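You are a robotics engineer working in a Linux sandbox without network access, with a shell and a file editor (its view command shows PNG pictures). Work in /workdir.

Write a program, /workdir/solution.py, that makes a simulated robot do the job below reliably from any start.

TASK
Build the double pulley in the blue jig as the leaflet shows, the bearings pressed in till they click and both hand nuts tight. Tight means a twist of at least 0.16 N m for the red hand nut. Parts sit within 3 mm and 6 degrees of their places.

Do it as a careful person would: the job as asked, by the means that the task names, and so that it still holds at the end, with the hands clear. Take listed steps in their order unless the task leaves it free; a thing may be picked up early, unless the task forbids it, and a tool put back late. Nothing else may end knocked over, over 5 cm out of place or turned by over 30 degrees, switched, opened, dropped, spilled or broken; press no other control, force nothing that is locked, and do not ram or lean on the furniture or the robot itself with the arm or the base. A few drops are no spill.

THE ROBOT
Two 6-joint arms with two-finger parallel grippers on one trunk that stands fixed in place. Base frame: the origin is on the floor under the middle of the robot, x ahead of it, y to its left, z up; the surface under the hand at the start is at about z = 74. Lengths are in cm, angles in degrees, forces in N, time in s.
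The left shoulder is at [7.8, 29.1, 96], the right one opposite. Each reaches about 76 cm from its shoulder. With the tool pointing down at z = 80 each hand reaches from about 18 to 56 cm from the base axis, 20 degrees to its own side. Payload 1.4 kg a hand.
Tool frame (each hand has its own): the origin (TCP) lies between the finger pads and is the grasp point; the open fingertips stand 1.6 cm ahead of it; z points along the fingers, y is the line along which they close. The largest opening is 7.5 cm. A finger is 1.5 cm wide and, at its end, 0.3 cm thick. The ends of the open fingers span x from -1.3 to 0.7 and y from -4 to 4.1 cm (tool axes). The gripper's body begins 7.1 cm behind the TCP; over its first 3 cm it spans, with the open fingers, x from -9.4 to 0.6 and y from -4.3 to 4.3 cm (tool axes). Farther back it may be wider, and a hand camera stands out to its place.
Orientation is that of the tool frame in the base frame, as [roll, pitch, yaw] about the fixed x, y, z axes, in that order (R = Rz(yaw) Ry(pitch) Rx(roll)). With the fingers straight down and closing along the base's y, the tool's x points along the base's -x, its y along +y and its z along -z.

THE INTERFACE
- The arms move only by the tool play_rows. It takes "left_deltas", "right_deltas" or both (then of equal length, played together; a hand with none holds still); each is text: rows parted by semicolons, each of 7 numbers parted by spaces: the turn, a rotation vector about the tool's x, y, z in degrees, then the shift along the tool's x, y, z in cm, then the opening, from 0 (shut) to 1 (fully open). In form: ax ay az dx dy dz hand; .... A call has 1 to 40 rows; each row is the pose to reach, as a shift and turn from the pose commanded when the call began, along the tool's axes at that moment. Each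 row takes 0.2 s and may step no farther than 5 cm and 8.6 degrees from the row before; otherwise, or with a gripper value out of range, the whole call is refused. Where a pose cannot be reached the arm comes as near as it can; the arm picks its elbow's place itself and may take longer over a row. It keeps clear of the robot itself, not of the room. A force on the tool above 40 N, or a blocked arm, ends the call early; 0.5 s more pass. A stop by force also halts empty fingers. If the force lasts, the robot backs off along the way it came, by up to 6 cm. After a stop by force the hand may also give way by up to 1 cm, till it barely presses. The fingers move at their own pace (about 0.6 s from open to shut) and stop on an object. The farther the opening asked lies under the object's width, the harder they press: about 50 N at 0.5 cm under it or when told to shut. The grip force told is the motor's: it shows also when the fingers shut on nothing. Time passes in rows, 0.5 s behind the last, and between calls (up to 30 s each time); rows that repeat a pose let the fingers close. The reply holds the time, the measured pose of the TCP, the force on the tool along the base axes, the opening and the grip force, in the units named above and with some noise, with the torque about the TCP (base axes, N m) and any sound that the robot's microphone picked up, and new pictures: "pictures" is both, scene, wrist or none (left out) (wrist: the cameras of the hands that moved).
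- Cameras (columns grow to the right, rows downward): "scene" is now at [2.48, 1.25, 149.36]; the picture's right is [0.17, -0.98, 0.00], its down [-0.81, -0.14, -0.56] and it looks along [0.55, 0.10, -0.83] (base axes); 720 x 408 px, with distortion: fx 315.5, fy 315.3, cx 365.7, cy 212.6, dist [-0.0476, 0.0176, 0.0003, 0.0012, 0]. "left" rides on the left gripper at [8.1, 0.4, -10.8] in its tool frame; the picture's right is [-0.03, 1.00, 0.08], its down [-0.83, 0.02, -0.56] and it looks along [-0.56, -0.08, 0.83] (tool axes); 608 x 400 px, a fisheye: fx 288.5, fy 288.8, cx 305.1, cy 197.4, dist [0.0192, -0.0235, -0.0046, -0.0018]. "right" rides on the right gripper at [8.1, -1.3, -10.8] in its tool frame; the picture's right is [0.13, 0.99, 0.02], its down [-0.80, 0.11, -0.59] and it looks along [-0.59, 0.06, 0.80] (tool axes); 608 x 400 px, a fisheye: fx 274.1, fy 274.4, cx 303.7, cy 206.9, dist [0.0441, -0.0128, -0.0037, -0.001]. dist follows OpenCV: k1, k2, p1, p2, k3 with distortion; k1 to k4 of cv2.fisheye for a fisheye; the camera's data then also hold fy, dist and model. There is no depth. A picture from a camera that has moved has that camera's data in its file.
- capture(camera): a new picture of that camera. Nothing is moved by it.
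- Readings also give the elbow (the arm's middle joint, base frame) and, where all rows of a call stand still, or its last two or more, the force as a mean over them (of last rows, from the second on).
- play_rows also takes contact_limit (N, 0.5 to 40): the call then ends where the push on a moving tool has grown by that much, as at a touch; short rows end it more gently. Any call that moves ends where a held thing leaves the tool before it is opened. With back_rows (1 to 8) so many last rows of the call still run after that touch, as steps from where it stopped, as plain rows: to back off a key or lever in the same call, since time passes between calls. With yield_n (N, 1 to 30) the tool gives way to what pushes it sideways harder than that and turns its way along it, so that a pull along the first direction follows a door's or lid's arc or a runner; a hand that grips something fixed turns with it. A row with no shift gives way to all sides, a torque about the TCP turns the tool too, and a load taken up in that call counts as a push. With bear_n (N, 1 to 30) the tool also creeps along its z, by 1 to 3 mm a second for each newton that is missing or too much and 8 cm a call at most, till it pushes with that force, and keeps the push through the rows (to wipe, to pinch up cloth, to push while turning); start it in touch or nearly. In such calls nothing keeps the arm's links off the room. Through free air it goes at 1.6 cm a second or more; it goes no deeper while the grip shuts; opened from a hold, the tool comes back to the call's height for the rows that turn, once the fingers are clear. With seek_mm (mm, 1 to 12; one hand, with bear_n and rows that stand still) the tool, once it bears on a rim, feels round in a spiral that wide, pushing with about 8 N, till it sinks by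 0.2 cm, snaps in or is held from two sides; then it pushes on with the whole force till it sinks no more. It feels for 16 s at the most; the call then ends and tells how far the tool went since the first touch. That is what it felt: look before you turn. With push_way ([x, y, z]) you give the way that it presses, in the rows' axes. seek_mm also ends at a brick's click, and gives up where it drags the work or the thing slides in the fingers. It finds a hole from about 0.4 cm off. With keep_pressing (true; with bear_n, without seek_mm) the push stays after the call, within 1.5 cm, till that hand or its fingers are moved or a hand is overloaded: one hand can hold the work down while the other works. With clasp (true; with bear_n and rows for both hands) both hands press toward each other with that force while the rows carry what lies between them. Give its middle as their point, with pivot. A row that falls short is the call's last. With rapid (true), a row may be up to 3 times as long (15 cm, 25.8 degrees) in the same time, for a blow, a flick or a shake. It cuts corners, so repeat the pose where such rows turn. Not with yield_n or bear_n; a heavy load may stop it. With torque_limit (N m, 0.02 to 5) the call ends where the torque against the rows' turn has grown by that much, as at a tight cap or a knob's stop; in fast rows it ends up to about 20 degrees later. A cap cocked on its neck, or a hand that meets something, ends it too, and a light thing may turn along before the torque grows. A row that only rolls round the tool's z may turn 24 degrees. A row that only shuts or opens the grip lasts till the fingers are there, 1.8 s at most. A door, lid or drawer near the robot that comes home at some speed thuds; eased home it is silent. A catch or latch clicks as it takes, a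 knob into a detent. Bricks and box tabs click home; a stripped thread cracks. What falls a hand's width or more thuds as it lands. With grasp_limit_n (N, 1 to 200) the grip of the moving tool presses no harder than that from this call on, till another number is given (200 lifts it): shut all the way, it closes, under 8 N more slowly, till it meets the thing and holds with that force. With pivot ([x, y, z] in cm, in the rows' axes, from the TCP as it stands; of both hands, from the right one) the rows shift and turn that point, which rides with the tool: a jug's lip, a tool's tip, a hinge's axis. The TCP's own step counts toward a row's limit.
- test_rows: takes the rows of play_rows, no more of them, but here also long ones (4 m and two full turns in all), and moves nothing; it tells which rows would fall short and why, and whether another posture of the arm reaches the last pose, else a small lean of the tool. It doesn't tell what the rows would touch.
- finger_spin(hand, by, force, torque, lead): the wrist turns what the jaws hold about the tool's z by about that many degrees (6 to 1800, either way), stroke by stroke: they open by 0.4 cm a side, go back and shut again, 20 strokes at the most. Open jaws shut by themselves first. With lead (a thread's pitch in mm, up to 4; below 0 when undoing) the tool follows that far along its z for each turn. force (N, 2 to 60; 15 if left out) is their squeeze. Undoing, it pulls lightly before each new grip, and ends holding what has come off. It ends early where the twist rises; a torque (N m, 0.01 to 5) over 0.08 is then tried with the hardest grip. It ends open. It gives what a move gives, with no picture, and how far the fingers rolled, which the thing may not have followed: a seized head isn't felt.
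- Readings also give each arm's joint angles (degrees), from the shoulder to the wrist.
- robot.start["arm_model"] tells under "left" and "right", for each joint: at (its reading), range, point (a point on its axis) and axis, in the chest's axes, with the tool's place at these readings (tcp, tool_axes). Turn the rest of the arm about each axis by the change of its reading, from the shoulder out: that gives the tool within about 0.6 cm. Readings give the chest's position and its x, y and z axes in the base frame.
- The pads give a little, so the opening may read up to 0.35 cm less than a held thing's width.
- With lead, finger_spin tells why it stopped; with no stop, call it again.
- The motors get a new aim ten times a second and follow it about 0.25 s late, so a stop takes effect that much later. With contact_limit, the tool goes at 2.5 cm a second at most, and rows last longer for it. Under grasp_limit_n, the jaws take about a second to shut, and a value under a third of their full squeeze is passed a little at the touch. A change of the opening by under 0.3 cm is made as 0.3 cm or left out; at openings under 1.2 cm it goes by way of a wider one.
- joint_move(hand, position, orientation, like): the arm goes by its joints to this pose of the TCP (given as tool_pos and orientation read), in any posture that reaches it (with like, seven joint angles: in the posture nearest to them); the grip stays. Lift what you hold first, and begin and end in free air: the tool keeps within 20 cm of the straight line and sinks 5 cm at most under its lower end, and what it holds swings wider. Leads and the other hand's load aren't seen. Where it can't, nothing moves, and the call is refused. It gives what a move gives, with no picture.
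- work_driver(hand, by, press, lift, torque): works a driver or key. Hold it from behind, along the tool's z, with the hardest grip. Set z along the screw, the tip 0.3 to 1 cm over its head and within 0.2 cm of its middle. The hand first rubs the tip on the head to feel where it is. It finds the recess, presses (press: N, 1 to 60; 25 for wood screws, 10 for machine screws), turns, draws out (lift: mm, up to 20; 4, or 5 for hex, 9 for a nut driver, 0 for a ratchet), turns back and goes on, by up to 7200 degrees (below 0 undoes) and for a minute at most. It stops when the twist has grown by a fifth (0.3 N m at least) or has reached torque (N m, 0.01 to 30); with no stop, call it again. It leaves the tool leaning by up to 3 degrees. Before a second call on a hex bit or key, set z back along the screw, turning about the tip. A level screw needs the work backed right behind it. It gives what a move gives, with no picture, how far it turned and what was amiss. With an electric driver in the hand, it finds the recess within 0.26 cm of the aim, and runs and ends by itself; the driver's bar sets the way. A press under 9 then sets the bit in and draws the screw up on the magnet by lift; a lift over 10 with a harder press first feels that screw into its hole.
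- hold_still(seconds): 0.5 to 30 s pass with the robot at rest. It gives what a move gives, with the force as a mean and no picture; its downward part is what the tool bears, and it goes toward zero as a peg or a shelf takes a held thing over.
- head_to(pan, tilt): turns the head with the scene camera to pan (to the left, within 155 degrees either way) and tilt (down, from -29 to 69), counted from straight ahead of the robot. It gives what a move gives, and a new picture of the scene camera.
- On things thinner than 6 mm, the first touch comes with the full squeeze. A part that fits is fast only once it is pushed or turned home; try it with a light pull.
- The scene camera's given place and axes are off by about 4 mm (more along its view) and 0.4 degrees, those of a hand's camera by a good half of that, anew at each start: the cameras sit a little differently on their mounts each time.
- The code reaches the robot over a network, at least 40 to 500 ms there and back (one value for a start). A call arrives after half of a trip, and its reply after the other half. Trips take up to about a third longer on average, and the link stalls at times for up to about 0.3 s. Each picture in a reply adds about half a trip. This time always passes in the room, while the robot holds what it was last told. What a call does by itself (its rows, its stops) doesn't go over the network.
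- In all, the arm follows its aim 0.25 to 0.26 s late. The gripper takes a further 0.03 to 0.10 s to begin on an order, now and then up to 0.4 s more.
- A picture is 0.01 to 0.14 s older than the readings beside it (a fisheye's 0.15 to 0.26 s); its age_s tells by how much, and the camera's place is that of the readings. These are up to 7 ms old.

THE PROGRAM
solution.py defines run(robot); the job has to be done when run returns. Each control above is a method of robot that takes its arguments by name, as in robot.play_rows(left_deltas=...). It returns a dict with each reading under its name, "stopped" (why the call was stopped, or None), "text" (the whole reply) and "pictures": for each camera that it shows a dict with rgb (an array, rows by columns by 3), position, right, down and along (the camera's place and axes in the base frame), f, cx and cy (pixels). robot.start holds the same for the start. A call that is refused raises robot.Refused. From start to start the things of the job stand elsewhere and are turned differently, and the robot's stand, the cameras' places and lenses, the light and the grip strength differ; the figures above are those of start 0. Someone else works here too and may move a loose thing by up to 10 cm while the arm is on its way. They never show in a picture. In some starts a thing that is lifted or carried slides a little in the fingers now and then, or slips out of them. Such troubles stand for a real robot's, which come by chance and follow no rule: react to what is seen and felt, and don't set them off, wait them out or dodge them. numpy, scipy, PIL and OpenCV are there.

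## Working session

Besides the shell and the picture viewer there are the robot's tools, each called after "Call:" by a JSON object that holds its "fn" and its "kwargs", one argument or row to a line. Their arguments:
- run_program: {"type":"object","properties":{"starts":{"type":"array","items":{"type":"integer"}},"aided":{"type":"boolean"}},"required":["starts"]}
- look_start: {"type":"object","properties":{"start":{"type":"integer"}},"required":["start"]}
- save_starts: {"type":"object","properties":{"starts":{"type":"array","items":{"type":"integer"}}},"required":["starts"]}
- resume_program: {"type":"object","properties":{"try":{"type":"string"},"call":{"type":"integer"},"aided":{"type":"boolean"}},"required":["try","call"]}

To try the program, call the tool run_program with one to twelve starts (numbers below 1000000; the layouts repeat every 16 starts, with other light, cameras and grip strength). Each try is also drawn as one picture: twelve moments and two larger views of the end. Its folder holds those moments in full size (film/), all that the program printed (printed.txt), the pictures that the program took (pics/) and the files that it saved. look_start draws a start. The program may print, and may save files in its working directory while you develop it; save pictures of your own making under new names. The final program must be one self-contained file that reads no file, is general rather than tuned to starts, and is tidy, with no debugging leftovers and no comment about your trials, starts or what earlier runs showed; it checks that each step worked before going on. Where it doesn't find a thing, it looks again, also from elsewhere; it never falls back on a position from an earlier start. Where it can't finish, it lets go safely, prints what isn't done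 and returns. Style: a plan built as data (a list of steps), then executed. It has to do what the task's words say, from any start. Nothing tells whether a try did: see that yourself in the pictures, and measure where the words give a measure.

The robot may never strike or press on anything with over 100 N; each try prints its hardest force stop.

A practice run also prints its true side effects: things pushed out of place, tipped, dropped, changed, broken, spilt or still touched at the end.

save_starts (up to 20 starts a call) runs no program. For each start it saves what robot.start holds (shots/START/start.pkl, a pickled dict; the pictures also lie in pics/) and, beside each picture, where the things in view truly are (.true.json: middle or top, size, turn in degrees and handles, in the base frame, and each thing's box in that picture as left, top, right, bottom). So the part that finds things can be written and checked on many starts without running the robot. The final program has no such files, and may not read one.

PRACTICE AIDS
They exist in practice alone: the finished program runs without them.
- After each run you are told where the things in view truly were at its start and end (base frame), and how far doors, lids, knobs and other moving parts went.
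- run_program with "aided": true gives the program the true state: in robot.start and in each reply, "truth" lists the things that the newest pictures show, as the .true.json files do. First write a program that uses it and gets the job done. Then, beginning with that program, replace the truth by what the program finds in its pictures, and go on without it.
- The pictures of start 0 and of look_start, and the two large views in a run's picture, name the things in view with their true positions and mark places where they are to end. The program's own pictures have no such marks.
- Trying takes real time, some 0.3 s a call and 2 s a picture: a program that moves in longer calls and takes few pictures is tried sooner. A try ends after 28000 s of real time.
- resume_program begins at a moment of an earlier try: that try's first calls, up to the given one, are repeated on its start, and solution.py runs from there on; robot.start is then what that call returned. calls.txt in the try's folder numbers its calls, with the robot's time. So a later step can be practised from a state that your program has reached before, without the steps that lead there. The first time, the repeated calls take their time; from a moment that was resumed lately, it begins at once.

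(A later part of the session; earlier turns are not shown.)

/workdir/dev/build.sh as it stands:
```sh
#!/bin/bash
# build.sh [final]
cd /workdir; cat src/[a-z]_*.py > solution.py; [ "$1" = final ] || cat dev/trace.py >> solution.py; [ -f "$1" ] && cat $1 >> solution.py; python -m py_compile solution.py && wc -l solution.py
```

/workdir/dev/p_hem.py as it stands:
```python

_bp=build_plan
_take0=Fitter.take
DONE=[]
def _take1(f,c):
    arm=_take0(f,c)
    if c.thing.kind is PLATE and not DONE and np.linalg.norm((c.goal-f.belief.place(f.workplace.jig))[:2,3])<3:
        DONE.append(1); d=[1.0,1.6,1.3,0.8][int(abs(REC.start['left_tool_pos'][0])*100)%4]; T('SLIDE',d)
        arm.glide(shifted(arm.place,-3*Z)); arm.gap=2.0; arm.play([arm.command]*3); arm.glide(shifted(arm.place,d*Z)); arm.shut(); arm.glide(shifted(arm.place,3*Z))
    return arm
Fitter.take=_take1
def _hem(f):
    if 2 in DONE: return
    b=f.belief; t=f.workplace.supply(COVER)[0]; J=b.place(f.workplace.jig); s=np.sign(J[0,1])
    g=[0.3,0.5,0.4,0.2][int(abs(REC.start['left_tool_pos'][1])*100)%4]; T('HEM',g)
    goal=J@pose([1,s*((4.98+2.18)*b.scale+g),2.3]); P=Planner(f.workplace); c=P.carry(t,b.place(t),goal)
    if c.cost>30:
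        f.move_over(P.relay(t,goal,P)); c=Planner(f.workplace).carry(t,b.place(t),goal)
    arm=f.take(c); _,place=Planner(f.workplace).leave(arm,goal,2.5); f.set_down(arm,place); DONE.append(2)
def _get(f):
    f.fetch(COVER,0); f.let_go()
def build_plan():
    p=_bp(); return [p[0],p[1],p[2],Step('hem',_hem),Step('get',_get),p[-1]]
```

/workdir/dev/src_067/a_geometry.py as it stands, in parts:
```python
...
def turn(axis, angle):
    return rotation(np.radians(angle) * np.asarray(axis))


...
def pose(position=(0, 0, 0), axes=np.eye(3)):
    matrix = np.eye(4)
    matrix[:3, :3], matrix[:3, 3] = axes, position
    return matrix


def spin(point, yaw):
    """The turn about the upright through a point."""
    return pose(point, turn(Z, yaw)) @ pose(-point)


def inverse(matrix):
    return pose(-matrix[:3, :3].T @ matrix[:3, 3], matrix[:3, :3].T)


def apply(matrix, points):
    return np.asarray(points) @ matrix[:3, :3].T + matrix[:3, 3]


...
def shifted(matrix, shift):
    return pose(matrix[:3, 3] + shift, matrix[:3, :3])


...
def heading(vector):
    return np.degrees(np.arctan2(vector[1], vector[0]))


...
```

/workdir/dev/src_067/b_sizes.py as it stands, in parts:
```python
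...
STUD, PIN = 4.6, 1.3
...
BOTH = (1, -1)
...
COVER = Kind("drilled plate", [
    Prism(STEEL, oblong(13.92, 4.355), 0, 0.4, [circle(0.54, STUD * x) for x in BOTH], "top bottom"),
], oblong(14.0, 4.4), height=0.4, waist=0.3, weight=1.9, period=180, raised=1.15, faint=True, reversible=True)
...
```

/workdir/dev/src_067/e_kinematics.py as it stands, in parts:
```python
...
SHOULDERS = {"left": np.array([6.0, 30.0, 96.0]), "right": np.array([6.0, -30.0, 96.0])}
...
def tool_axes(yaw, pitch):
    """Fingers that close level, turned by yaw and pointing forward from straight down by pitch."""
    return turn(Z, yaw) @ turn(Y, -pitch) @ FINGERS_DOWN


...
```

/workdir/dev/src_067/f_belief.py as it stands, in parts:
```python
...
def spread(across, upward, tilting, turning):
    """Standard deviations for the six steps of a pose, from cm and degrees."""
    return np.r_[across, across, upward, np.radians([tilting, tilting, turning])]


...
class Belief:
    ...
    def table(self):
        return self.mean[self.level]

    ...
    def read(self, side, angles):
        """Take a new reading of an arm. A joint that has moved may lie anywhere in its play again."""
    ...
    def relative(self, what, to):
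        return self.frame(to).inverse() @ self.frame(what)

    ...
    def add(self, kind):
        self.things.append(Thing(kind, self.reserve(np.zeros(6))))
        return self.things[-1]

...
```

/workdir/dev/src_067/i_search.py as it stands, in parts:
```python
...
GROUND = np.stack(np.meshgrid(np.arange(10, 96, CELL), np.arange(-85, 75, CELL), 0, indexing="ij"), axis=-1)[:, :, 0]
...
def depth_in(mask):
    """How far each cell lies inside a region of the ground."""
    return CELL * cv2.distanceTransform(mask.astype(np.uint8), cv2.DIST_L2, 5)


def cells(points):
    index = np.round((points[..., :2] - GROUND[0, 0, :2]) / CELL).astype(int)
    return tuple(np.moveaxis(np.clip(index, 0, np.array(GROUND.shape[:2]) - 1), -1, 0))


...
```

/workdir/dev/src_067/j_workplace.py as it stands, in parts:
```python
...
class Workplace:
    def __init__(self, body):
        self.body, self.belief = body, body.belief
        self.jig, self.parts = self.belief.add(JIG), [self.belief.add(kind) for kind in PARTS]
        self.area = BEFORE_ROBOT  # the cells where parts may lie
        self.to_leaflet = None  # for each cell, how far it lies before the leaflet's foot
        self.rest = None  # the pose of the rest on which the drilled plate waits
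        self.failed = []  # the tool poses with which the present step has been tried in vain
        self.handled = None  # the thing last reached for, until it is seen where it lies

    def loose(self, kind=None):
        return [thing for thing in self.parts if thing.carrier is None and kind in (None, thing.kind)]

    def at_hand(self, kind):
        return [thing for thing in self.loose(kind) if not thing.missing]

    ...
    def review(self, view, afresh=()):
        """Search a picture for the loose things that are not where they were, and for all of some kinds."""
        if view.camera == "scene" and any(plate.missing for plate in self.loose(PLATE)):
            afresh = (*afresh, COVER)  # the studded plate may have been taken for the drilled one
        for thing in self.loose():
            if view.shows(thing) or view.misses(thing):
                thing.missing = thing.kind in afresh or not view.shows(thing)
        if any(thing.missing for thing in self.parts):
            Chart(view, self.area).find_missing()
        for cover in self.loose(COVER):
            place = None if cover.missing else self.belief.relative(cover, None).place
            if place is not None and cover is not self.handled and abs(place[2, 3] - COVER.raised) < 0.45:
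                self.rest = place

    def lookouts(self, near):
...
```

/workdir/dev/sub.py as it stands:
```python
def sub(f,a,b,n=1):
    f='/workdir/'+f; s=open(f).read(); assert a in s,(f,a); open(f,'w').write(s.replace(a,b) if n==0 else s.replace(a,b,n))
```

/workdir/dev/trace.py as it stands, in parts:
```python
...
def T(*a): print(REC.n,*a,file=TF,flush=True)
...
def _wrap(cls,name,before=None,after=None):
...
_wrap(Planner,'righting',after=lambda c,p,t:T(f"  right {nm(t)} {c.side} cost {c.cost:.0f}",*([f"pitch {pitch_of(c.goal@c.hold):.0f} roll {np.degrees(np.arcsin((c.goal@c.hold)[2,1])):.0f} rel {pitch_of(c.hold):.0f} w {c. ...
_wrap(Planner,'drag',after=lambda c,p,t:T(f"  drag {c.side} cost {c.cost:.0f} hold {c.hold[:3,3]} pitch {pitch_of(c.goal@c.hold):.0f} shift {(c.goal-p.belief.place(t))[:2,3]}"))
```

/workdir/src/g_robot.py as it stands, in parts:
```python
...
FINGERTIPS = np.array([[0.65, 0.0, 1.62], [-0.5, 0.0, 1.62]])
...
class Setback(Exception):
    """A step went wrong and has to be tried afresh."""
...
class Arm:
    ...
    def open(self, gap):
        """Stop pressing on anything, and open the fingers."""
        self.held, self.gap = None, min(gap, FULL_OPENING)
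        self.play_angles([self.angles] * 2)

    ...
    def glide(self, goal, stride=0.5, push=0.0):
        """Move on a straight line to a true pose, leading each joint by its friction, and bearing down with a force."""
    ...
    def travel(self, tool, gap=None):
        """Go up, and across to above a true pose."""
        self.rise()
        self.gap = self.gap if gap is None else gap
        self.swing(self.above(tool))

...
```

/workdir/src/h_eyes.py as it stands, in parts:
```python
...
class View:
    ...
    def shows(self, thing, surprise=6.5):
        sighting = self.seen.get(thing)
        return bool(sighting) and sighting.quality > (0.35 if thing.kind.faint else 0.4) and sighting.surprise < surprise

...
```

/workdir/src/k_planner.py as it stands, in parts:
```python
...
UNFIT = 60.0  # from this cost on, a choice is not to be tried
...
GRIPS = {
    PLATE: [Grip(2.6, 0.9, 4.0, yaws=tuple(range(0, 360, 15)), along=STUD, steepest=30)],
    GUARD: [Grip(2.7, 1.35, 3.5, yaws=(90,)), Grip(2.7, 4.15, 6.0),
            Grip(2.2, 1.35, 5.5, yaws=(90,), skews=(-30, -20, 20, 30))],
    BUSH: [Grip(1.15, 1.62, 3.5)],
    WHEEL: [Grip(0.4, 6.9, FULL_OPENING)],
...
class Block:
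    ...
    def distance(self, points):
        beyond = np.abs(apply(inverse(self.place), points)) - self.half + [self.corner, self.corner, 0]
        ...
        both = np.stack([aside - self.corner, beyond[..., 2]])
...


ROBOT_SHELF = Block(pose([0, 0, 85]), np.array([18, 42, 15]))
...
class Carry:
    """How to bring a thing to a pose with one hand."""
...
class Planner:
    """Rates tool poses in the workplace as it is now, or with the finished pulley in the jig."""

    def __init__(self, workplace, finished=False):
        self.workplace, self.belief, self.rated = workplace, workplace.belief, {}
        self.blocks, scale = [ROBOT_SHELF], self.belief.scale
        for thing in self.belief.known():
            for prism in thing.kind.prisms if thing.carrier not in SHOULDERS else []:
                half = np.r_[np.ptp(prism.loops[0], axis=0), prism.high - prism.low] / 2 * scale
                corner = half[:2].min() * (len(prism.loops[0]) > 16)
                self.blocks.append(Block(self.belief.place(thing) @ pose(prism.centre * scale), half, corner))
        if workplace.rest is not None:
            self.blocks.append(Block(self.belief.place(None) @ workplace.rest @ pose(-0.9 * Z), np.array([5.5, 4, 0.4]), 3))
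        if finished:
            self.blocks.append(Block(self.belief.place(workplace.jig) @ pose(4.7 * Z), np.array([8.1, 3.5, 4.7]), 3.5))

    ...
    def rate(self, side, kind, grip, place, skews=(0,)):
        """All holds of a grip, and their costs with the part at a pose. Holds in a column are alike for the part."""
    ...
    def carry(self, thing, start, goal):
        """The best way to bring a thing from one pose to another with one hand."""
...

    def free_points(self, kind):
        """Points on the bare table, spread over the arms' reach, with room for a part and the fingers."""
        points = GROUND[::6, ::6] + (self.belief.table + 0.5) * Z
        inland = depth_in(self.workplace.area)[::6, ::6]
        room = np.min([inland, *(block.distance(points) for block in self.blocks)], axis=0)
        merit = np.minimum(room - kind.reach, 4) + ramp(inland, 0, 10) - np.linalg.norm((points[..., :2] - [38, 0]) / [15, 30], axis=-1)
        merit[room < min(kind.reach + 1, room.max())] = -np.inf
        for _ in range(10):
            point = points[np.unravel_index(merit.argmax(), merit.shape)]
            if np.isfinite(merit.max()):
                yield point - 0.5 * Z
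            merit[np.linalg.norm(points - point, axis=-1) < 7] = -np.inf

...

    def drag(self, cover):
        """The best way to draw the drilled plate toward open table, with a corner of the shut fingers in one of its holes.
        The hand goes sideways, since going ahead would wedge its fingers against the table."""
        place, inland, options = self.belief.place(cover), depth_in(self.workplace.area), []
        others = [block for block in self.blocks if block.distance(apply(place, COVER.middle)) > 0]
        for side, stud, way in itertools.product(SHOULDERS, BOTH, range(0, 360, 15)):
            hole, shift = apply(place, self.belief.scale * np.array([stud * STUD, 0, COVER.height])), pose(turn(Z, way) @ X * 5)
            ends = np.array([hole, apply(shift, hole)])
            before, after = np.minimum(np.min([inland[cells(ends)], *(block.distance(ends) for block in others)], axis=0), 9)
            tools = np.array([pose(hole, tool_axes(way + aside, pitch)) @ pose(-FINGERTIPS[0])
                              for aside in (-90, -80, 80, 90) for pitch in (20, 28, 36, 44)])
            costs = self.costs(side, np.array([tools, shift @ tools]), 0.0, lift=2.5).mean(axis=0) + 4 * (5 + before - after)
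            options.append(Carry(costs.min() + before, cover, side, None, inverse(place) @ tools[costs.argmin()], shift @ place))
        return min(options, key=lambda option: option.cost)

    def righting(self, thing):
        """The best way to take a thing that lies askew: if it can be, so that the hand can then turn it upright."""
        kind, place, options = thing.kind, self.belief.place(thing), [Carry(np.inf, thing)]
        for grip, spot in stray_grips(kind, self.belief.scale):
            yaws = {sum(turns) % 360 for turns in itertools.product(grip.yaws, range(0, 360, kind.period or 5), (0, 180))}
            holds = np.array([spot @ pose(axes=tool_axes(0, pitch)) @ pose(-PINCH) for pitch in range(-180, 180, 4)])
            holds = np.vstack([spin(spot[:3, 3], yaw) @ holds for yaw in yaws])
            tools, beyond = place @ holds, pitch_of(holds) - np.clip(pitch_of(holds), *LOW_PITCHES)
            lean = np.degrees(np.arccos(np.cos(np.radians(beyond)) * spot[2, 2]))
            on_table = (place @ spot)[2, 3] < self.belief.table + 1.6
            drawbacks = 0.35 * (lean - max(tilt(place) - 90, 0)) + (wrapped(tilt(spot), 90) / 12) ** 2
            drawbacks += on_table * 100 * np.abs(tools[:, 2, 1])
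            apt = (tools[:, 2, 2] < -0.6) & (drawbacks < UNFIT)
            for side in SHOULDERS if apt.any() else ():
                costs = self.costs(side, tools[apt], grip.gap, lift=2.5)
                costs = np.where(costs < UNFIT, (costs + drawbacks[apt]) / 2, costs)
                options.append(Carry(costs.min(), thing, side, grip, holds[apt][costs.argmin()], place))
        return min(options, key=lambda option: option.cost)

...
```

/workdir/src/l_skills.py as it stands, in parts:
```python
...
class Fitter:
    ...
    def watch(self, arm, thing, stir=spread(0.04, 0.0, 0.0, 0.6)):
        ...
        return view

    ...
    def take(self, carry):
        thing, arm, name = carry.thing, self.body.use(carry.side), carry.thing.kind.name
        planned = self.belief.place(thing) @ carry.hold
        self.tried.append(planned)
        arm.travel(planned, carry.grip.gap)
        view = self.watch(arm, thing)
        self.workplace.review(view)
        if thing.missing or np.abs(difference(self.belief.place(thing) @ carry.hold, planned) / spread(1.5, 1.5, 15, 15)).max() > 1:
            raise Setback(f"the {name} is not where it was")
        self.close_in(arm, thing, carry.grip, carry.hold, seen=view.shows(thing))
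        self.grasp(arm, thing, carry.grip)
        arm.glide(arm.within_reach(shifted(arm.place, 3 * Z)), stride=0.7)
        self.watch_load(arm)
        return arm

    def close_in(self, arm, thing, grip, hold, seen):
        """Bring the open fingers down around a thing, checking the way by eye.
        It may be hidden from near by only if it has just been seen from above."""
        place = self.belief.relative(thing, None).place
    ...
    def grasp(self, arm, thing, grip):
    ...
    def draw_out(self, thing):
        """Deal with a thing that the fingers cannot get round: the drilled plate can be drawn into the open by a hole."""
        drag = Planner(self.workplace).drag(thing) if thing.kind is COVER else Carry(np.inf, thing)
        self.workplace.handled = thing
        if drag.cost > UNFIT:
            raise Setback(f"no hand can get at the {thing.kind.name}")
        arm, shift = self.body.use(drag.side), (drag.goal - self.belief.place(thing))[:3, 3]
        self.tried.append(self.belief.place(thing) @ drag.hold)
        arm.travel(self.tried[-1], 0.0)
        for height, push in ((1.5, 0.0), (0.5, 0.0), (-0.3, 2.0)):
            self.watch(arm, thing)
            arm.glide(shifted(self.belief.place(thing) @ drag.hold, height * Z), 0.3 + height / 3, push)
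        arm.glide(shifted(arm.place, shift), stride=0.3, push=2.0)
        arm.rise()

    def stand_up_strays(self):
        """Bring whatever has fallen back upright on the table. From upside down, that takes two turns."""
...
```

```bash
cd /workdir && python3 - <<'EOF'
import sys,re; sys.path.insert(0,'dev')
from sub import sub
s=open('src/k_planner.py').read()
a=s.index('    def drag(self, cover):'); b=s.index('    def righting(self, thing):')
s=s[:a]+'''    def drag(self, cover):
        """The best way to draw the drilled plate to where it can be taken, with a corner of the shut fingers in one
        of its holes. The hand goes sideways or back, since going ahead would wedge its fingers against the table."""
        place, options = self.belief.place(cover), [Carry(np.inf, cover)]
        stances = np.array(list(itertools.product((80, 95, 120, 150, 180, 210, 240, 265, 280), (20, 28, 36, 44))))
        for stud, askew, length in itertools.product(BOTH, range(-90, 91, 15), (6, 13)):
            hole = apply(place, self.belief.scale * np.array([stud * STUD, 0, COVER.height]))
            way = heading(stud * place[:3, 0]) + askew
            shift = pose(turn(Z, way) @ X * length)
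            trailing = shift @ spin(hole, askew * (1 - np.exp(-length / (2.5 * STUD)))) @ place
            rooms = np.minimum(self.room(np.vstack([np.linspace(hole, apply(shift, hole), 6), trailing[:3, 3]])), 5)
            outcome = min(UNFIT, *(self.rate(side, COVER, GRIPS[COVER][0], trailing)[1].min() for side in SHOULDERS)) / 3
            outcome += 15 * max(min(rooms[0], 3) - rooms.min(), 0) + 2 * (10 - rooms[-2:].sum())
            tools = np.array([pose(hole, tool_axes(way + aside, pitch)) @ pose(-FINGERTIPS[0]) for aside, pitch in stances])
            riding_up = np.maximum(-np.cos(np.radians(stances[:, 0])), 0) * (50 - stances[:, 1]) / 2
            for side in SHOULDERS if outcome < UNFIT else ():
                costs = self.costs(side, np.array([tools, shift @ tools]), 0.0, lift=2.5).max(axis=0)
                costs = np.where(costs < UNFIT, (costs + riding_up + outcome) / 2, costs)
                options.append(Carry(costs.min(), cover, side, None, inverse(place) @ tools[costs.argmin()], shift @ place))
        return min(options, key=lambda option: option.cost)

'''+s[b:]
open('src/k_planner.py','w').write(s)
sub('src/k_planner.py','''    """Rates tool poses in the workplace as it is now, or with the finished pulley in the jig."""

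    def __init__(self, workplace, finished=False):''','''    """Rates tool poses in the workplace as it is now, or with the finished pulley in the jig, or without one thing."""

    def __init__(self, workplace, finished=False, without=None):''')
sub('src/k_planner.py','if thing.carrier not in SHOULDERS else []:','if thing.carrier not in SHOULDERS and thing is not without else []:')
sub('src/k_planner.py','''    def free_points(self, kind):
        """Points on the bare table, spread over the arms' reach, with room for a part and the fingers."""
        points = GROUND[::6, ::6] + (self.belief.table + 0.5) * Z
        inland = depth_in(self.workplace.area)[::6, ::6]
        room = np.min([inland, *(block.distance(points) for block in self.blocks)], axis=0)
''','''    def room(self, points):
        """How far points lie from the table's edges and from everything on it."""
        return np.min([self.inland[cells(points)], *(block.distance(points) for block in self.blocks)], axis=0)

    def free_points(self, kind):
        """Points on the bare table, spread over the arms' reach, with room for a part and the fingers."""
        points = GROUND[::6, ::6] + (self.belief.table + 0.5) * Z
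        inland, room = self.inland[::6, ::6], self.room(points)
''')
sub('src/k_planner.py','''        self.blocks, scale = [ROBOT_SHELF], self.belief.scale
''','''        self.blocks, self.inland, scale = [ROBOT_SHELF], depth_in(workplace.area), self.belief.scale
''')
sub('src/j_workplace.py','''        self.handled = None  # the thing last reached for, until it is seen where it lies
''','''        self.handled = None  # the thing last reached for, until it is seen where it lies
        self.lifted = set()  # the things that have been in a hand
''')
sub('src/j_workplace.py','''        for cover in self.loose(COVER):
            place = None if cover.missing else self.belief.relative(cover, None).place
            if place is not None and cover is not self.handled and abs(place[2, 3] - COVER.raised) < 0.45:
                self.rest = place
''','''        for cover in self.at_hand(COVER):
            place = self.belief.relative(cover, None).place
            if cover not in self.lifted and abs(place[2, 3] - COVER.raised) < 0.45:
                self.rest = place

    def can_be_drawn(self, thing):
        """Whether a thing is the drilled plate, and off its rest."""
        if thing.kind is not COVER or thing.missing or thing not in self.lifted:
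            return False
        return self.rest is None or np.linalg.norm((self.belief.relative(thing, None).place - self.rest)[:3, 3]) > 3
''')
sub('src/l_skills.py','''        self.close_in(arm, thing, carry.grip, carry.hold, seen=view.shows(thing))
        self.grasp(arm, thing, carry.grip)
''','''        try:
            self.close_in(arm, thing, carry.grip, carry.hold, seen=view.shows(thing))
            self.grasp(arm, thing, carry.grip)
        except Setback:
            if self.workplace.can_be_drawn(thing):
                self.draw_out(thing)
            raise
        self.workplace.lifted.add(thing)
''')
sub('src/l_skills.py','''        drag = Planner(self.workplace).drag(thing) if thing.kind is COVER else Carry(np.inf, thing)
        self.workplace.handled = thing
        if drag.cost > UNFIT:
''','''        drag = self.workplace.can_be_drawn(thing) and Planner(self.workplace, without=thing).drag(thing)
        self.workplace.handled = thing
        if not drag or drag.cost > UNFIT:
''')
sub('src/l_skills.py','''        arm.travel(self.tried[-1], 0.0)
        for height, push in ((1.5, 0.0), (0.5, 0.0), (-0.3, 2.0)):
            self.watch(arm, thing)
            arm.glide(shifted(self.belief.place(thing) @ drag.hold, height * Z), 0.3 + height / 3, push)
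''','''        arm.travel(self.tried[-1], 0.0)
        if not self.watch(arm, thing, spread(0.1, 0.03, 0.5, 1.5)).shows(thing):
            raise Setback(f"the {thing.kind.name} is not where it was")
        for height in (1.5, 0.5):
            arm.glide(shifted(self.belief.place(thing) @ drag.hold, height * Z), stride=0.3 + height / 3)
            self.watch(arm, thing)
        arm.glide(shifted(self.belief.place(thing) @ drag.hold, -0.3 * Z), stride=0.2, push=2.0)
''')
s=open('dev/p_hem.py').read()
a=s.index('_take0=Fitter.take'); b=s.index('def _hem(f):')
s=s[:a]+'DONE=[]\n'+s[b:]
open('dev/p_hem.py','w').write(s)
s=open('dev/trace.py').read()
s=s.replace('''_wrap(Planner,'drag',after=lambda c,p,t:T(f"  drag''','''_wrap(Planner,'drag',after=lambda c,p,t:T('  drag none') if c.side is None else T(f"  drag''')
open('dev/trace.py','w').write(s)
EOF
grep -n "def cells" -A8 src/i_search.py; grep -n "def depth_in" -A5 src/i_search.py; grep -n "GROUND =" -B3 -A3 src/i_search.py; dev/build.sh dev/p_hem.py
```

```text
20:def cells(points):
21-    index = np.round((points[..., :2] - GROUND[0, 0, :2]) / CELL).astype(int)
22-    return tuple(np.moveaxis(np.clip(index, 0, np.array(GROUND.shape[:2]) - 1), -1, 0))
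23-
24-
25-def ramp(values, zero, one):
26-    return np.clip((values - zero) / (one - zero), 0, 1)
27-
28-
15:def depth_in(mask):
16-    """How far each cell lies inside a region of the ground."""
17-    return CELL * cv2.distanceTransform(mask.astype(np.uint8), cv2.DIST_L2, 5)
18-
19-
20-def cells(points):
3-# --------------------------------------------------------------------------------------
4-
5-CELL = 0.25
6:GROUND = np.stack(np.meshgrid(np.arange(10, 96, CELL), np.arange(-85, 75, CELL), 0, indexing="ij"), axis=-1)[:, :, 0]
7-BEFORE_ROBOT = (np.abs(GROUND[..., :2] - [52, 0]) < [18, 50]).all(axis=-1)
8-IN_REACH = np.any([np.linalg.norm((GROUND - shoulder)[..., :2], axis=-1) < 70 for shoulder in SHOULDERS.values()], axis=0)
9-
2457 solution.py
```

```bash
cd /workdir && python3 - <<'EOF'
import sys,re; sys.path.insert(0,'dev')
from sub import sub
sub('src/j_workplace.py','if thing.kind is not COVER or thing.missing or thing not in self.lifted:','if thing.kind is not COVER or thing.missing:')
EOF
dev/build.sh dev/p_hem.py
```

```text
2457 solution.py
```

Call:
{"fn": "run_program", "kwargs": {
  "starts": [279,270,278,281],
  "aided": true
}}

```text
start 279: the program ran to its end; ended at 358 s after 145 calls; force stops 0; side effects: none; picture: runs/071_start279/film.png
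truly, at the start (base frame, cm): studded side plate middle [62.7, 10.7, 76.5], turned -59.0 degrees; orange cable guard middle [67.4, 22.1, 75.4], turned 66.0 degrees; drilled side plate middle [56.0, -21.6, 74.6], turned 129.0 degrees; brass bush middle [55.9, 25.9, 74.4], turned 56.0 degrees; black pulley wheel middle [43.3, 30.3, 74.4], turned -55.0 degrees; white spacer middle [51.3, 18.6, 73.8], turned -113.0 degrees; brass bush middle [57.3, -30.6, 74.4], turned 0.0 degrees; black pulley wheel middle [33.5, -8.5, 74.4], turned 180.0 degrees; white spacer middle [45.8, -1.4, 73.8], turned 109.0 degrees; ball bearing middle [38.5, -1.7, 73.8], turned 83.0 degrees; red hand nut middle [43.2, 8.5, 74.5], turned 124.0 degrees; red hand nut middle [33.1, 11.1, 74.5], turned 51.0 degrees
truly, at the end (base frame, cm): studded side plate middle [53.0, 3.3, 78.4], turned -83.0 degrees; orange cable guard middle [67.4, 22.1, 75.4], turned 66.0 degrees; drilled side plate middle [35.6, 42.8, 73.5], turned -150.0 degrees; brass bush middle [55.9, 25.9, 74.4], turned 56.0 degrees; black pulley wheel middle [43.3, 30.3, 74.4], turned -55.0 degrees; white spacer middle [51.3, 18.6, 73.8], turned -113.0 degrees; brass bush middle [57.3, -30.6, 74.4], turned 0.0 degrees; black pulley wheel middle [33.5, -8.5, 74.4], turned 180.0 degrees; white spacer middle [45.8, -1.4, 73.8], turned 109.0 degrees; ball bearing middle [38.5, -1.7, 73.8], turned 83.0 degrees; red hand nut middle [43.2, 8.5, 74.5], turned 124.0 degrees; ball bearing middle [63.6, 31.6, 73.8], turned 133.0 degrees; red hand nut middle [33.1, 11.1, 74.5], turned 51.0 degrees; yellow weight plate middle [30.7, 82.8, 77.0], turned 7.0 degrees; red weight plate middle [30.2, 87.1, 78.9], turned 7.0 degrees; blue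 weight plate middle [29.6, 91.5, 77.8], turned 7.0 degrees
The pulley is built.

start 270: the program ran to its end; ended at 561 s after 207 calls; force stops 0; side effects: none; picture: runs/071_start270/film.png
truly, at the start (base frame, cm): studded side plate middle [48.6, 33.6, 77.6], turned 165.0 degrees; orange cable guard middle [34.5, 22.7, 76.5], turned -18.0 degrees; drilled side plate middle [60.0, -13.3, 75.8], turned 78.0 degrees; brass bush middle [50.9, 16.9, 75.5], turned -48.0 degrees; black pulley wheel middle [56.8, -1.7, 75.5], turned -95.0 degrees; white spacer middle [53.0, 3.8, 74.9], turned 148.0 degrees; brass bush middle [43.6, -42.8, 75.5], turned 158.0 degrees; black pulley wheel middle [51.8, -22.4, 75.5], turned -93.0 degrees; white spacer middle [49.5, -9.9, 74.9], turned -9.0 degrees; ball bearing middle [39.6, 30.6, 74.9], turned -93.0 degrees; red hand nut middle [35.8, -6.3, 75.6], turned 78.0 degrees; ball bearing middle [53.1, -31.9, 74.9], turned 5.0 degrees; red hand nut middle [27.9, 28.3, 75.6], turned -94.0 degrees
truly, at the end (base frame, cm): studded side plate middle [46.6, 2.5, 79.5], turned 102.0 degrees; orange cable guard middle [34.5, 22.7, 76.5], turned -18.0 degrees; drilled side plate middle [52.5, 30.4, 74.6], turned 179.0 degrees; brass bush middle [50.9, 16.9, 75.5], turned -48.0 degrees; black pulley wheel middle [56.8, -1.9, 75.5], turned -95.0 degrees; white spacer middle [39.1, 18.5, 74.9], turned 106.0 degrees; brass bush middle [43.6, -42.8, 75.5], turned 158.0 degrees; black pulley wheel middle [51.8, -22.4, 75.5], turned -93.0 degrees; white spacer middle [49.5, -9.9, 74.9], turned -9.0 degrees; ball bearing middle [39.6, 30.6, 74.9], turned -93.0 degrees; red hand nut middle [35.8, -6.3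, 75.6], turned 78.0 degrees; ball bearing middle [53.1, -31.9, 74.9], turned 5.0 degrees; red hand nut middle [27.9, 28.3, 75.6], turned -94.0 degrees
To bring out the parts that lie behind the jig: the fingers shut to 0.0 cm, which does not suit the spacer.
To get: the fingers do not get round the drilled plate.
To get: the left arm was stopped: stopped in row 8 (left hand): the held thing left the tool; the commanded pose is now the measured one.
The pulley is built.

start 278: the program ran to its end; ended at 375 s after 140 calls; force stops 0; side effects: none; picture: runs/071_start278/film.png
truly, at the start (base frame, cm): studded side plate middle [54.4, 37.3, 76.4], turned -11.0 degrees; orange cable guard middle [33.5, 27.4, 75.3], turned -29.0 degrees; drilled side plate middle [51.9, -21.8, 74.6], turned -65.0 degrees; brass bush middle [46.6, 24.7, 74.3], turned -55.0 degrees; black pulley wheel middle [37.9, 35.9, 74.3], turned -4.0 degrees; white spacer middle [45.1, 19.1, 73.7], turned 48.0 degrees; brass bush middle [31.6, 13.5, 74.3], turned 45.0 degrees; black pulley wheel middle [39.2, -21.2, 74.3], turned 107.0 degrees; white spacer middle [36.7, -9.8, 73.7], turned -110.0 degrees; ball bearing middle [53.0, 8.3, 73.7], turned -149.0 degrees; red hand nut middle [32.4, -31.2, 74.4], turned -173.0 degrees; ball bearing middle [30.9, 8.6, 73.7], turned -105.0 degrees; red hand nut middle [33.0, 0.2, 74.4], turned 67.0 degrees; plate rest middle [52.2, -22.2, 73.8], turned -92.0 degrees
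truly, at the end (base frame, cm): studded side plate middle [45.6, 4.6, 78.3], turned -89.0 degrees; orange cable guard middle [33.5, 27.4, 75.3], turned -29.0 degrees; drilled side plate middle [53.7, 35.8, 73.5], turned -180.0 degrees; brass bush middle [46.6, 24.7, 74.3], turned -55.0 degrees; black pulley wheel middle [37.9, 35.9, 74.3], turned -4.0 degrees; white spacer middle [45.1, 19.1, 73.7], turned 48.0 degrees; brass bush middle [31.6, 13.5, 74.3], turned 45.0 degrees; black pulley wheel middle [39.2, -21.2, 74.3], turned 107.0 degrees; white spacer middle [36.7, -9.8, 73.7], turned -110.0 degrees; ball bearing middle [53.0, 10.5, 73.7], turned -152.0 degrees; red hand nut middle [32.4, -31.2, 74.4], turned -173.0 degrees; ball bearing middle [30.9, 8.6, 73.7], turned -105.0 degrees; red hand nut middle [33.0, 0.2, 74.4], turned 67.0 degrees; yellow weight plate middle [31.6, 85.9, 76.9], turned 1.0 degrees
To get: the fingers do not get round the drilled plate.
The pulley is built.

start 281: the program ran to its end; ended at 452 s after 200 calls; force stops 0; side effects: none; picture: runs/071_start281/film.png
truly, at the start (base frame, cm): studded side plate middle [52.0, 30.8, 77.1], turned -97.0 degrees; orange cable guard middle [37.4, 19.7, 76.0], turned 158.0 degrees; drilled side plate middle [52.3, -17.6, 75.4], turned 67.0 degrees; brass bush middle [62.4, -11.5, 75.0], turned 118.0 degrees; black pulley wheel middle [34.2, 45.5, 75.0], turned 124.0 degrees; white spacer middle [62.1, 12.8, 74.4], turned -29.0 degrees; brass bush middle [39.9, 28.1, 75.0], turned 126.0 degrees; black pulley wheel middle [44.4, -28.3, 75.0], turned -54.0 degrees; white spacer middle [31.0, -11.7, 74.4], turned -6.0 degrees; ball bearing middle [60.5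, 7.3, 74.4], turned -84.0 degrees; red hand nut middle [33.0, 31.4, 75.1], turned -13.0 degrees; ball bearing middle [33.3, -24.6, 74.4], turned -165.0 degrees; red hand nut middle [31.0, 9.7, 75.1], turned -86.0 degrees; plate rest middle [52.8, -17.6, 74.6], turned -122.0 degrees
truly, at the end (base frame, cm): studded side plate middle [52.0, 9.4, 79.1], turned -89.0 degrees; orange cable guard middle [37.4, 19.7, 76.0], turned 158.0 degrees; drilled side plate middle [52.3, 32.3, 74.1], turned -180.0 degrees; brass bush middle [62.4, -11.5, 75.0], turned 118.0 degrees; black pulley wheel middle [34.2, 45.5, 75.0], turned 124.0 degrees; white spacer middle [67.6, 12.8, 74.4], turned -75.0 degrees; brass bush middle [39.9, 28.1, 75.0], turned 126.0 degrees; black pulley wheel middle [44.4, -28.3, 75.0], turned -54.0 degrees; white spacer middle [31.0, -11.7, 74.4], turned -6.0 degrees; ball bearing middle [42.9, 41.5, 74.4], turned -54.0 degrees; red hand nut middle [33.0, 31.4, 75.1], turned -13.0 degrees; ball bearing middle [33.3, -24.6, 74.4], turned -165.0 degrees; red hand nut middle [31.0, 9.7, 75.1], turned -86.0 degrees; yellow weight plate middle [37.9, 90.5, 77.6], turned 1.0 degrees
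To get: the fingers do not get round the drilled plate.
The pulley is built.
```

```bash
cd /workdir && for s in 279 270 278 281; do echo == $s; awk '/STEP get/{f=1} f' runs/071_start$s/trace.txt | grep -E "STEP|drag|take |SETBACK|examined|draw_out|>>" | cut -c1-190 | head -24; done
```

```text
== 279
89 STEP get cpu 34 scale 0.974
91   examined False
100   examined True 0.62/t180 0.62/t180 0.62/t180 0.62/t0 0.62/t0 0.62/t0 [59.50 4.64 0.00] t0 TRUE d[-0.3 -0.7 0.3] t0
100   drag left cost 5 hold [4.45 0.18 2.13] pitch 28 shift [-1.51 12.91]
102   draw_out l dril3 q0.72/1.4/125  base[1.22 -7.18 -1.94] y-0.3 t0.4 pinch[0.77 4.49 12.73] op0.00 F1 TRUE d[-0.2 -0.7 0.3] t0
104   draw_out l dril3 q0.60/1.3/88  base[1.20 -7.16 -1.94] y-0.5 t0.1 pinch[1.16 4.59 2.69] op0.00 F0 TRUE d[-0.2 -0.7 0.3] t0 !stud1:0.56/7
106   draw_out l dril3 q0.56/2.5/60  base[1.21 -7.14 -1.99] y-0.4 t0.1 pinch[1.08 4.50 1.40] op0.00 F0 TRUE d[-0.3 -0.7 0.2] t0
122   examined True 0.71/t180 0.71/t0 0.71/t180 0.71/t180 0.71/t180 0.71/t0 [58.40 16.50 0.00] t0 TRUE d[-0.1 -0.6 0.3] t0
122  take dril3 left cost 4.5 pitch 35 roll 0 at [58.27 17.14] q [-7 65 58 43 33 69] to [52.81 2.00] [ -35   82  -27  149  -25 -136]
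124   take     l dril3 q0.65/3.3/156  base[13.41 -7.47 -1.97] y-175.0 t0.1 pinch[-0.21 0.26 12.63] op5.66 F-2 TRUE d[-0.1 -0.6 0.3] t0
136   take     l dril3 q0.68/2.8/181  base[13.37 -7.60 1.41] y-175.2 t0.4 pinch[0.06 0.01 1.04] op4.18 F-2 TRUE d[-0.2 -0.5 0.4] t0 !bush4:0.63/9
144 STEP take the hands away cpu 75 scale 0.974
== 270
106 STEP get cpu 38 scale 0.968
119   examined True 0.76/t11 0.76/t11 0.76/t11 0.76/t11 0.76/t11 0.76/t169 [53.19 6.85 1.29] t11 TRUE d[-0.3 1.7 -0.4] t11
119  take dril3 left cost 19.9 pitch 27 roll 1 at [53.03 7.49] q [-24  64  55  48  20  54] to [53.03 7.49] [-24  64  55  48  20  54]
121   take     l dril3 q0.85/1.6/152  base[1.23 -7.60 -0.59] y179.5 t10.8 pinch[-0.23 0.38 11.27] op5.66 F1 TRUE d[-0.3 1.6 -0.4] t11
139 SETBACK the fingers do not get round the drilled plate
139   drag left cost 1 hold [-4.11 0.09 2.10] pitch 20 shift [3.22 5.06]
142   draw_out l dril3 q0.81/2.0/236  base[1.17 -7.61 -0.65] y179.2 t11.1 pinch[-2.97 3.43 10.63] op0.00 F0 TRUE d[-0.2 1.6 -0.5] t11
144   draw_out l dril3 q0.67/1.5/193  base[1.14 -7.60 -0.67] y179.1 t11.0 pinch[-2.27 3.56 1.70] op0.00 F-0 TRUE d[-0.2 1.6 -0.5] t11
146   draw_out l dril3 q0.68/0.7/175  base[1.15 -7.60 -0.67] y179.1 t11.1 pinch[-2.21 3.52 0.63] op0.00 F0 TRUE d[-0.2 1.6 -0.6] t11
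162   examined True 0.64/t0 0.64/t180 0.64/t0 0.64/t180 0.64/t180 0.64/t0 [54.58 9.86 0.00] t0 TRUE d[-0.3 1.6 -0.5] t0
162  take dril3 left cost 5.9 pitch 35 roll 0 at [54.54 10.51] q [-17  68  50  52  32  69] to [46.52 3.30] [ -39   80  -10  142  -23 -143]
164   take     l dril3 q0.41/2.2/122  base[4.11 -9.71 -1.93] y170.8 t0.2 pinch[0.05 0.33 11.95] op5.68 F-0 TRUE d[-0.2 1.6 -0.4] t0
173    >> play_rows stopped in row 8 (left hand): the held thing left the tool; the commanded pose is now the measured one ['stopped in row 8 (left hand): the held thing left the tool; the c
173 SETBACK the left arm was stopped: stopped in row 8 (left hand): the held thing left the tool; the commanded pose is now the measured one
188   examined True 0.64/t0 0.64/t180 0.64/t180 0.64/t180 0.64/t180 0.64/t0 [54.74 9.82 0.00] t0 TRUE d[-0.4 1.5 -0.4] t0
188  take dril3 left cost 9.8 pitch 30 roll 0 at [54.70 10.40] q [-19  70  45  57  27  68] to [46.54 3.32] [ -38   79   -2  131  -20 -140]
190   take     l dril3 q0.41/2.4/131  base[4.07 -9.84 -1.92] y171.3 t0.2 pinch[-0.27 -0.51 12.56] op5.70 F-1 TRUE d[-0.3 1.6 -0.4] t0
198   take     l dril3 q0.73/3.4/193  base[4.15 -9.50 0.71] y171.4 t0.5 pinch[-0.01 0.09 1.06] op4.16 F-2 TRUE d[-0.2 1.5 -0.5] t0
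206 STEP take the hands away cpu 102 scale 0.973
== 278
62 STEP get cpu 26 scale 0.970
76   examined True 0.68/t7 0.68/t173 0.68/t7 0.68/t7 0.68/t7 0.68/t173 [52.88 4.72 0.86] t7 TRUE d[0.1 -0.9 -0.2] t7
76  take dril3 left cost 52.0 pitch 13 roll 4 at [52.81 4.95] q [-29  65  55  47  10  58] to [45.60 4.02] [-32  40  88  34  16  55]
78   take     l dril3 q0.68/2.2/205  base[0.93 -7.42 -1.14] y1.3 t7.0 pinch[0.35 1.50 11.54] op5.66 F-0 TRUE d[-0.1 -0.9 -0.1] t7
96 SETBACK the fingers do not get round the drilled plate
96   drag left cost 0 hold [4.67 -0.07 2.12] pitch 20 shift [2.90 12.67]
99   draw_out l dril3 q0.74/1.4/159  base[0.94 -7.43 -1.15] y1.3 t6.5 pinch[-0.29 4.07 11.18] op0.00 F0 TRUE d[-0.1 -0.9 0.0] t7
101   draw_out l dril3 q0.79/1.8/147  base[0.96 -7.42 -1.19] y1.2 t6.5 pinch[0.11 4.50 3.32] op0.00 F0 TRUE d[-0.2 -0.9 -0.0] t7
103   draw_out l dril3 q0.75/1.0/122  base[0.96 -7.42 -1.20] y1.2 t6.5 pinch[0.01 4.43 2.25] op0.00 F-2 TRUE d[-0.2 -0.9 -0.0] t7
121   examined True 0.71/t4 0.71/t4 0.71/t4 0.71/t4 0.71/t4 0.70/t176 [53.66 16.75 0.31] t4 TRUE d[-0.0 -0.8 -0.2] t4
121  take dril3 left cost 1.6 pitch 19 roll 1 at [53.66 17.22] q [-13  57  72  44  19  78] to [45.44 4.07] [-33  46  77  45  14  54]
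123   take     l dril3 q0.76/2.1/166  base[13.27 -8.60 -1.53] y-4.1 t4.3 pinch[0.02 0.21 12.04] op5.66 F-1 TRUE d[-0.1 -0.8 -0.1] t4 !bear11:0.02/1
131   take     l dril3 q0.65/2.0/188  base[13.22 -8.57 1.56] y-4.3 t3.8 pinch[-0.06 -0.02 0.87] op4.20 F-1 TRUE d[-0.0 -0.9 0.1] t4
139 STEP take the hands away cpu 70 scale 0.973
== 281
113 STEP get cpu 35 scale 0.985
124   examined True 0.70/t180 0.70/t180 0.70/t180 0.70/t180 0.70/t180 0.70/t0 [60.28 7.12 0.00] t0 TRUE d[-0.3 -2.0 0.2] t0
124  take dril3 left cost 49.7 pitch 35 roll 0 at [59.96 7.69] q [-16  73  43  41  24  37] to [51.35 7.96] [-18  44  83  28  23  34]
126   take     l dril3 q0.68/2.4/139  base[-0.44 -8.71 -2.04] y-0.1 t0.2 pinch[-0.65 -0.39 12.45] op7.01 F-2 TRUE d[-0.4 -2.0 0.2] t0
144 SETBACK the fingers do not get round the drilled plate
144   drag left cost 5 hold [4.46 0.42 2.09] pitch 36 shift [-0.14 13.00]
147   draw_out l dril3 q0.64/1.5/154  base[-0.41 -8.73 -2.06] y-0.4 t0.2 pinch[1.04 4.99 11.94] op0.00 F-0 TRUE d[-0.4 -1.9 0.2] t0
149   draw_out l dril3 q0.61/1.9/113  base[-0.46 -8.69 -2.08] y-0.6 t0.3 pinch[0.83 4.53 2.59] op0.00 F-1 TRUE d[-0.4 -2.0 0.2] t0
151   draw_out l dril3 q0.60/1.2/80  base[-0.46 -8.68 -2.09] y-0.7 t0.3 pinch[0.86 4.37 1.67] op0.00 F2 TRUE d[-0.4 -2.0 0.2] t0
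167   examined True 0.71/t0 0.71/t0 0.71/t0 0.70/t0 0.70/t0 0.70/t180 [60.17 18.88 0.00] t0 TRUE d[-0.3 -2.0 0.2] t0
167  take dril3 left cost 30.3 pitch 40 roll 0 at [59.99 19.58] q [-2 74 42 54 38 66] to [51.41 8.14] [-16  48  77  37  35  54]
169   take     l dril3 q0.67/1.6/121  base[11.49 -8.90 -2.05] y3.2 t0.2 pinch[-0.30 -0.98 12.62] op7.01 F-0 TRUE d[-0.3 -2.0 0.2] t0
191   take     l dril3 q0.72/1.8/188  base[11.45 -9.18 1.14] y13.1 t0.5 pinch[-0.50 0.00 1.23] op4.25 F-1 TRUE d[-0.4 -1.6 0.4] t0
199 STEP take the hands away cpu 81 scale 0.985
```

```bash
cd /workdir && dev/build.sh final && grep -n "print(\|truth\|pickle\|open(\"\|open('\|TODO\|start [0-9]\|run [0-9]" solution.py; python -m pyflakes solution.py 2>&1 | head; awk '{ if (length>135) print FILENAME": "FNR": "length }' solution.py; rm -rf dev/src_072; cp -r src dev/src_072
```

```text
2364 solution.py
2353:            print(f"To {step.text}: {setback}.")
2362:            print("Not done:", "; ".join(left.text for left in plan[index:-1] or plan[-1:]) + ".")
2364:    print("The pulley is built.")
python3.13: No module named pyflakes
solution.py: 1733: 136
```

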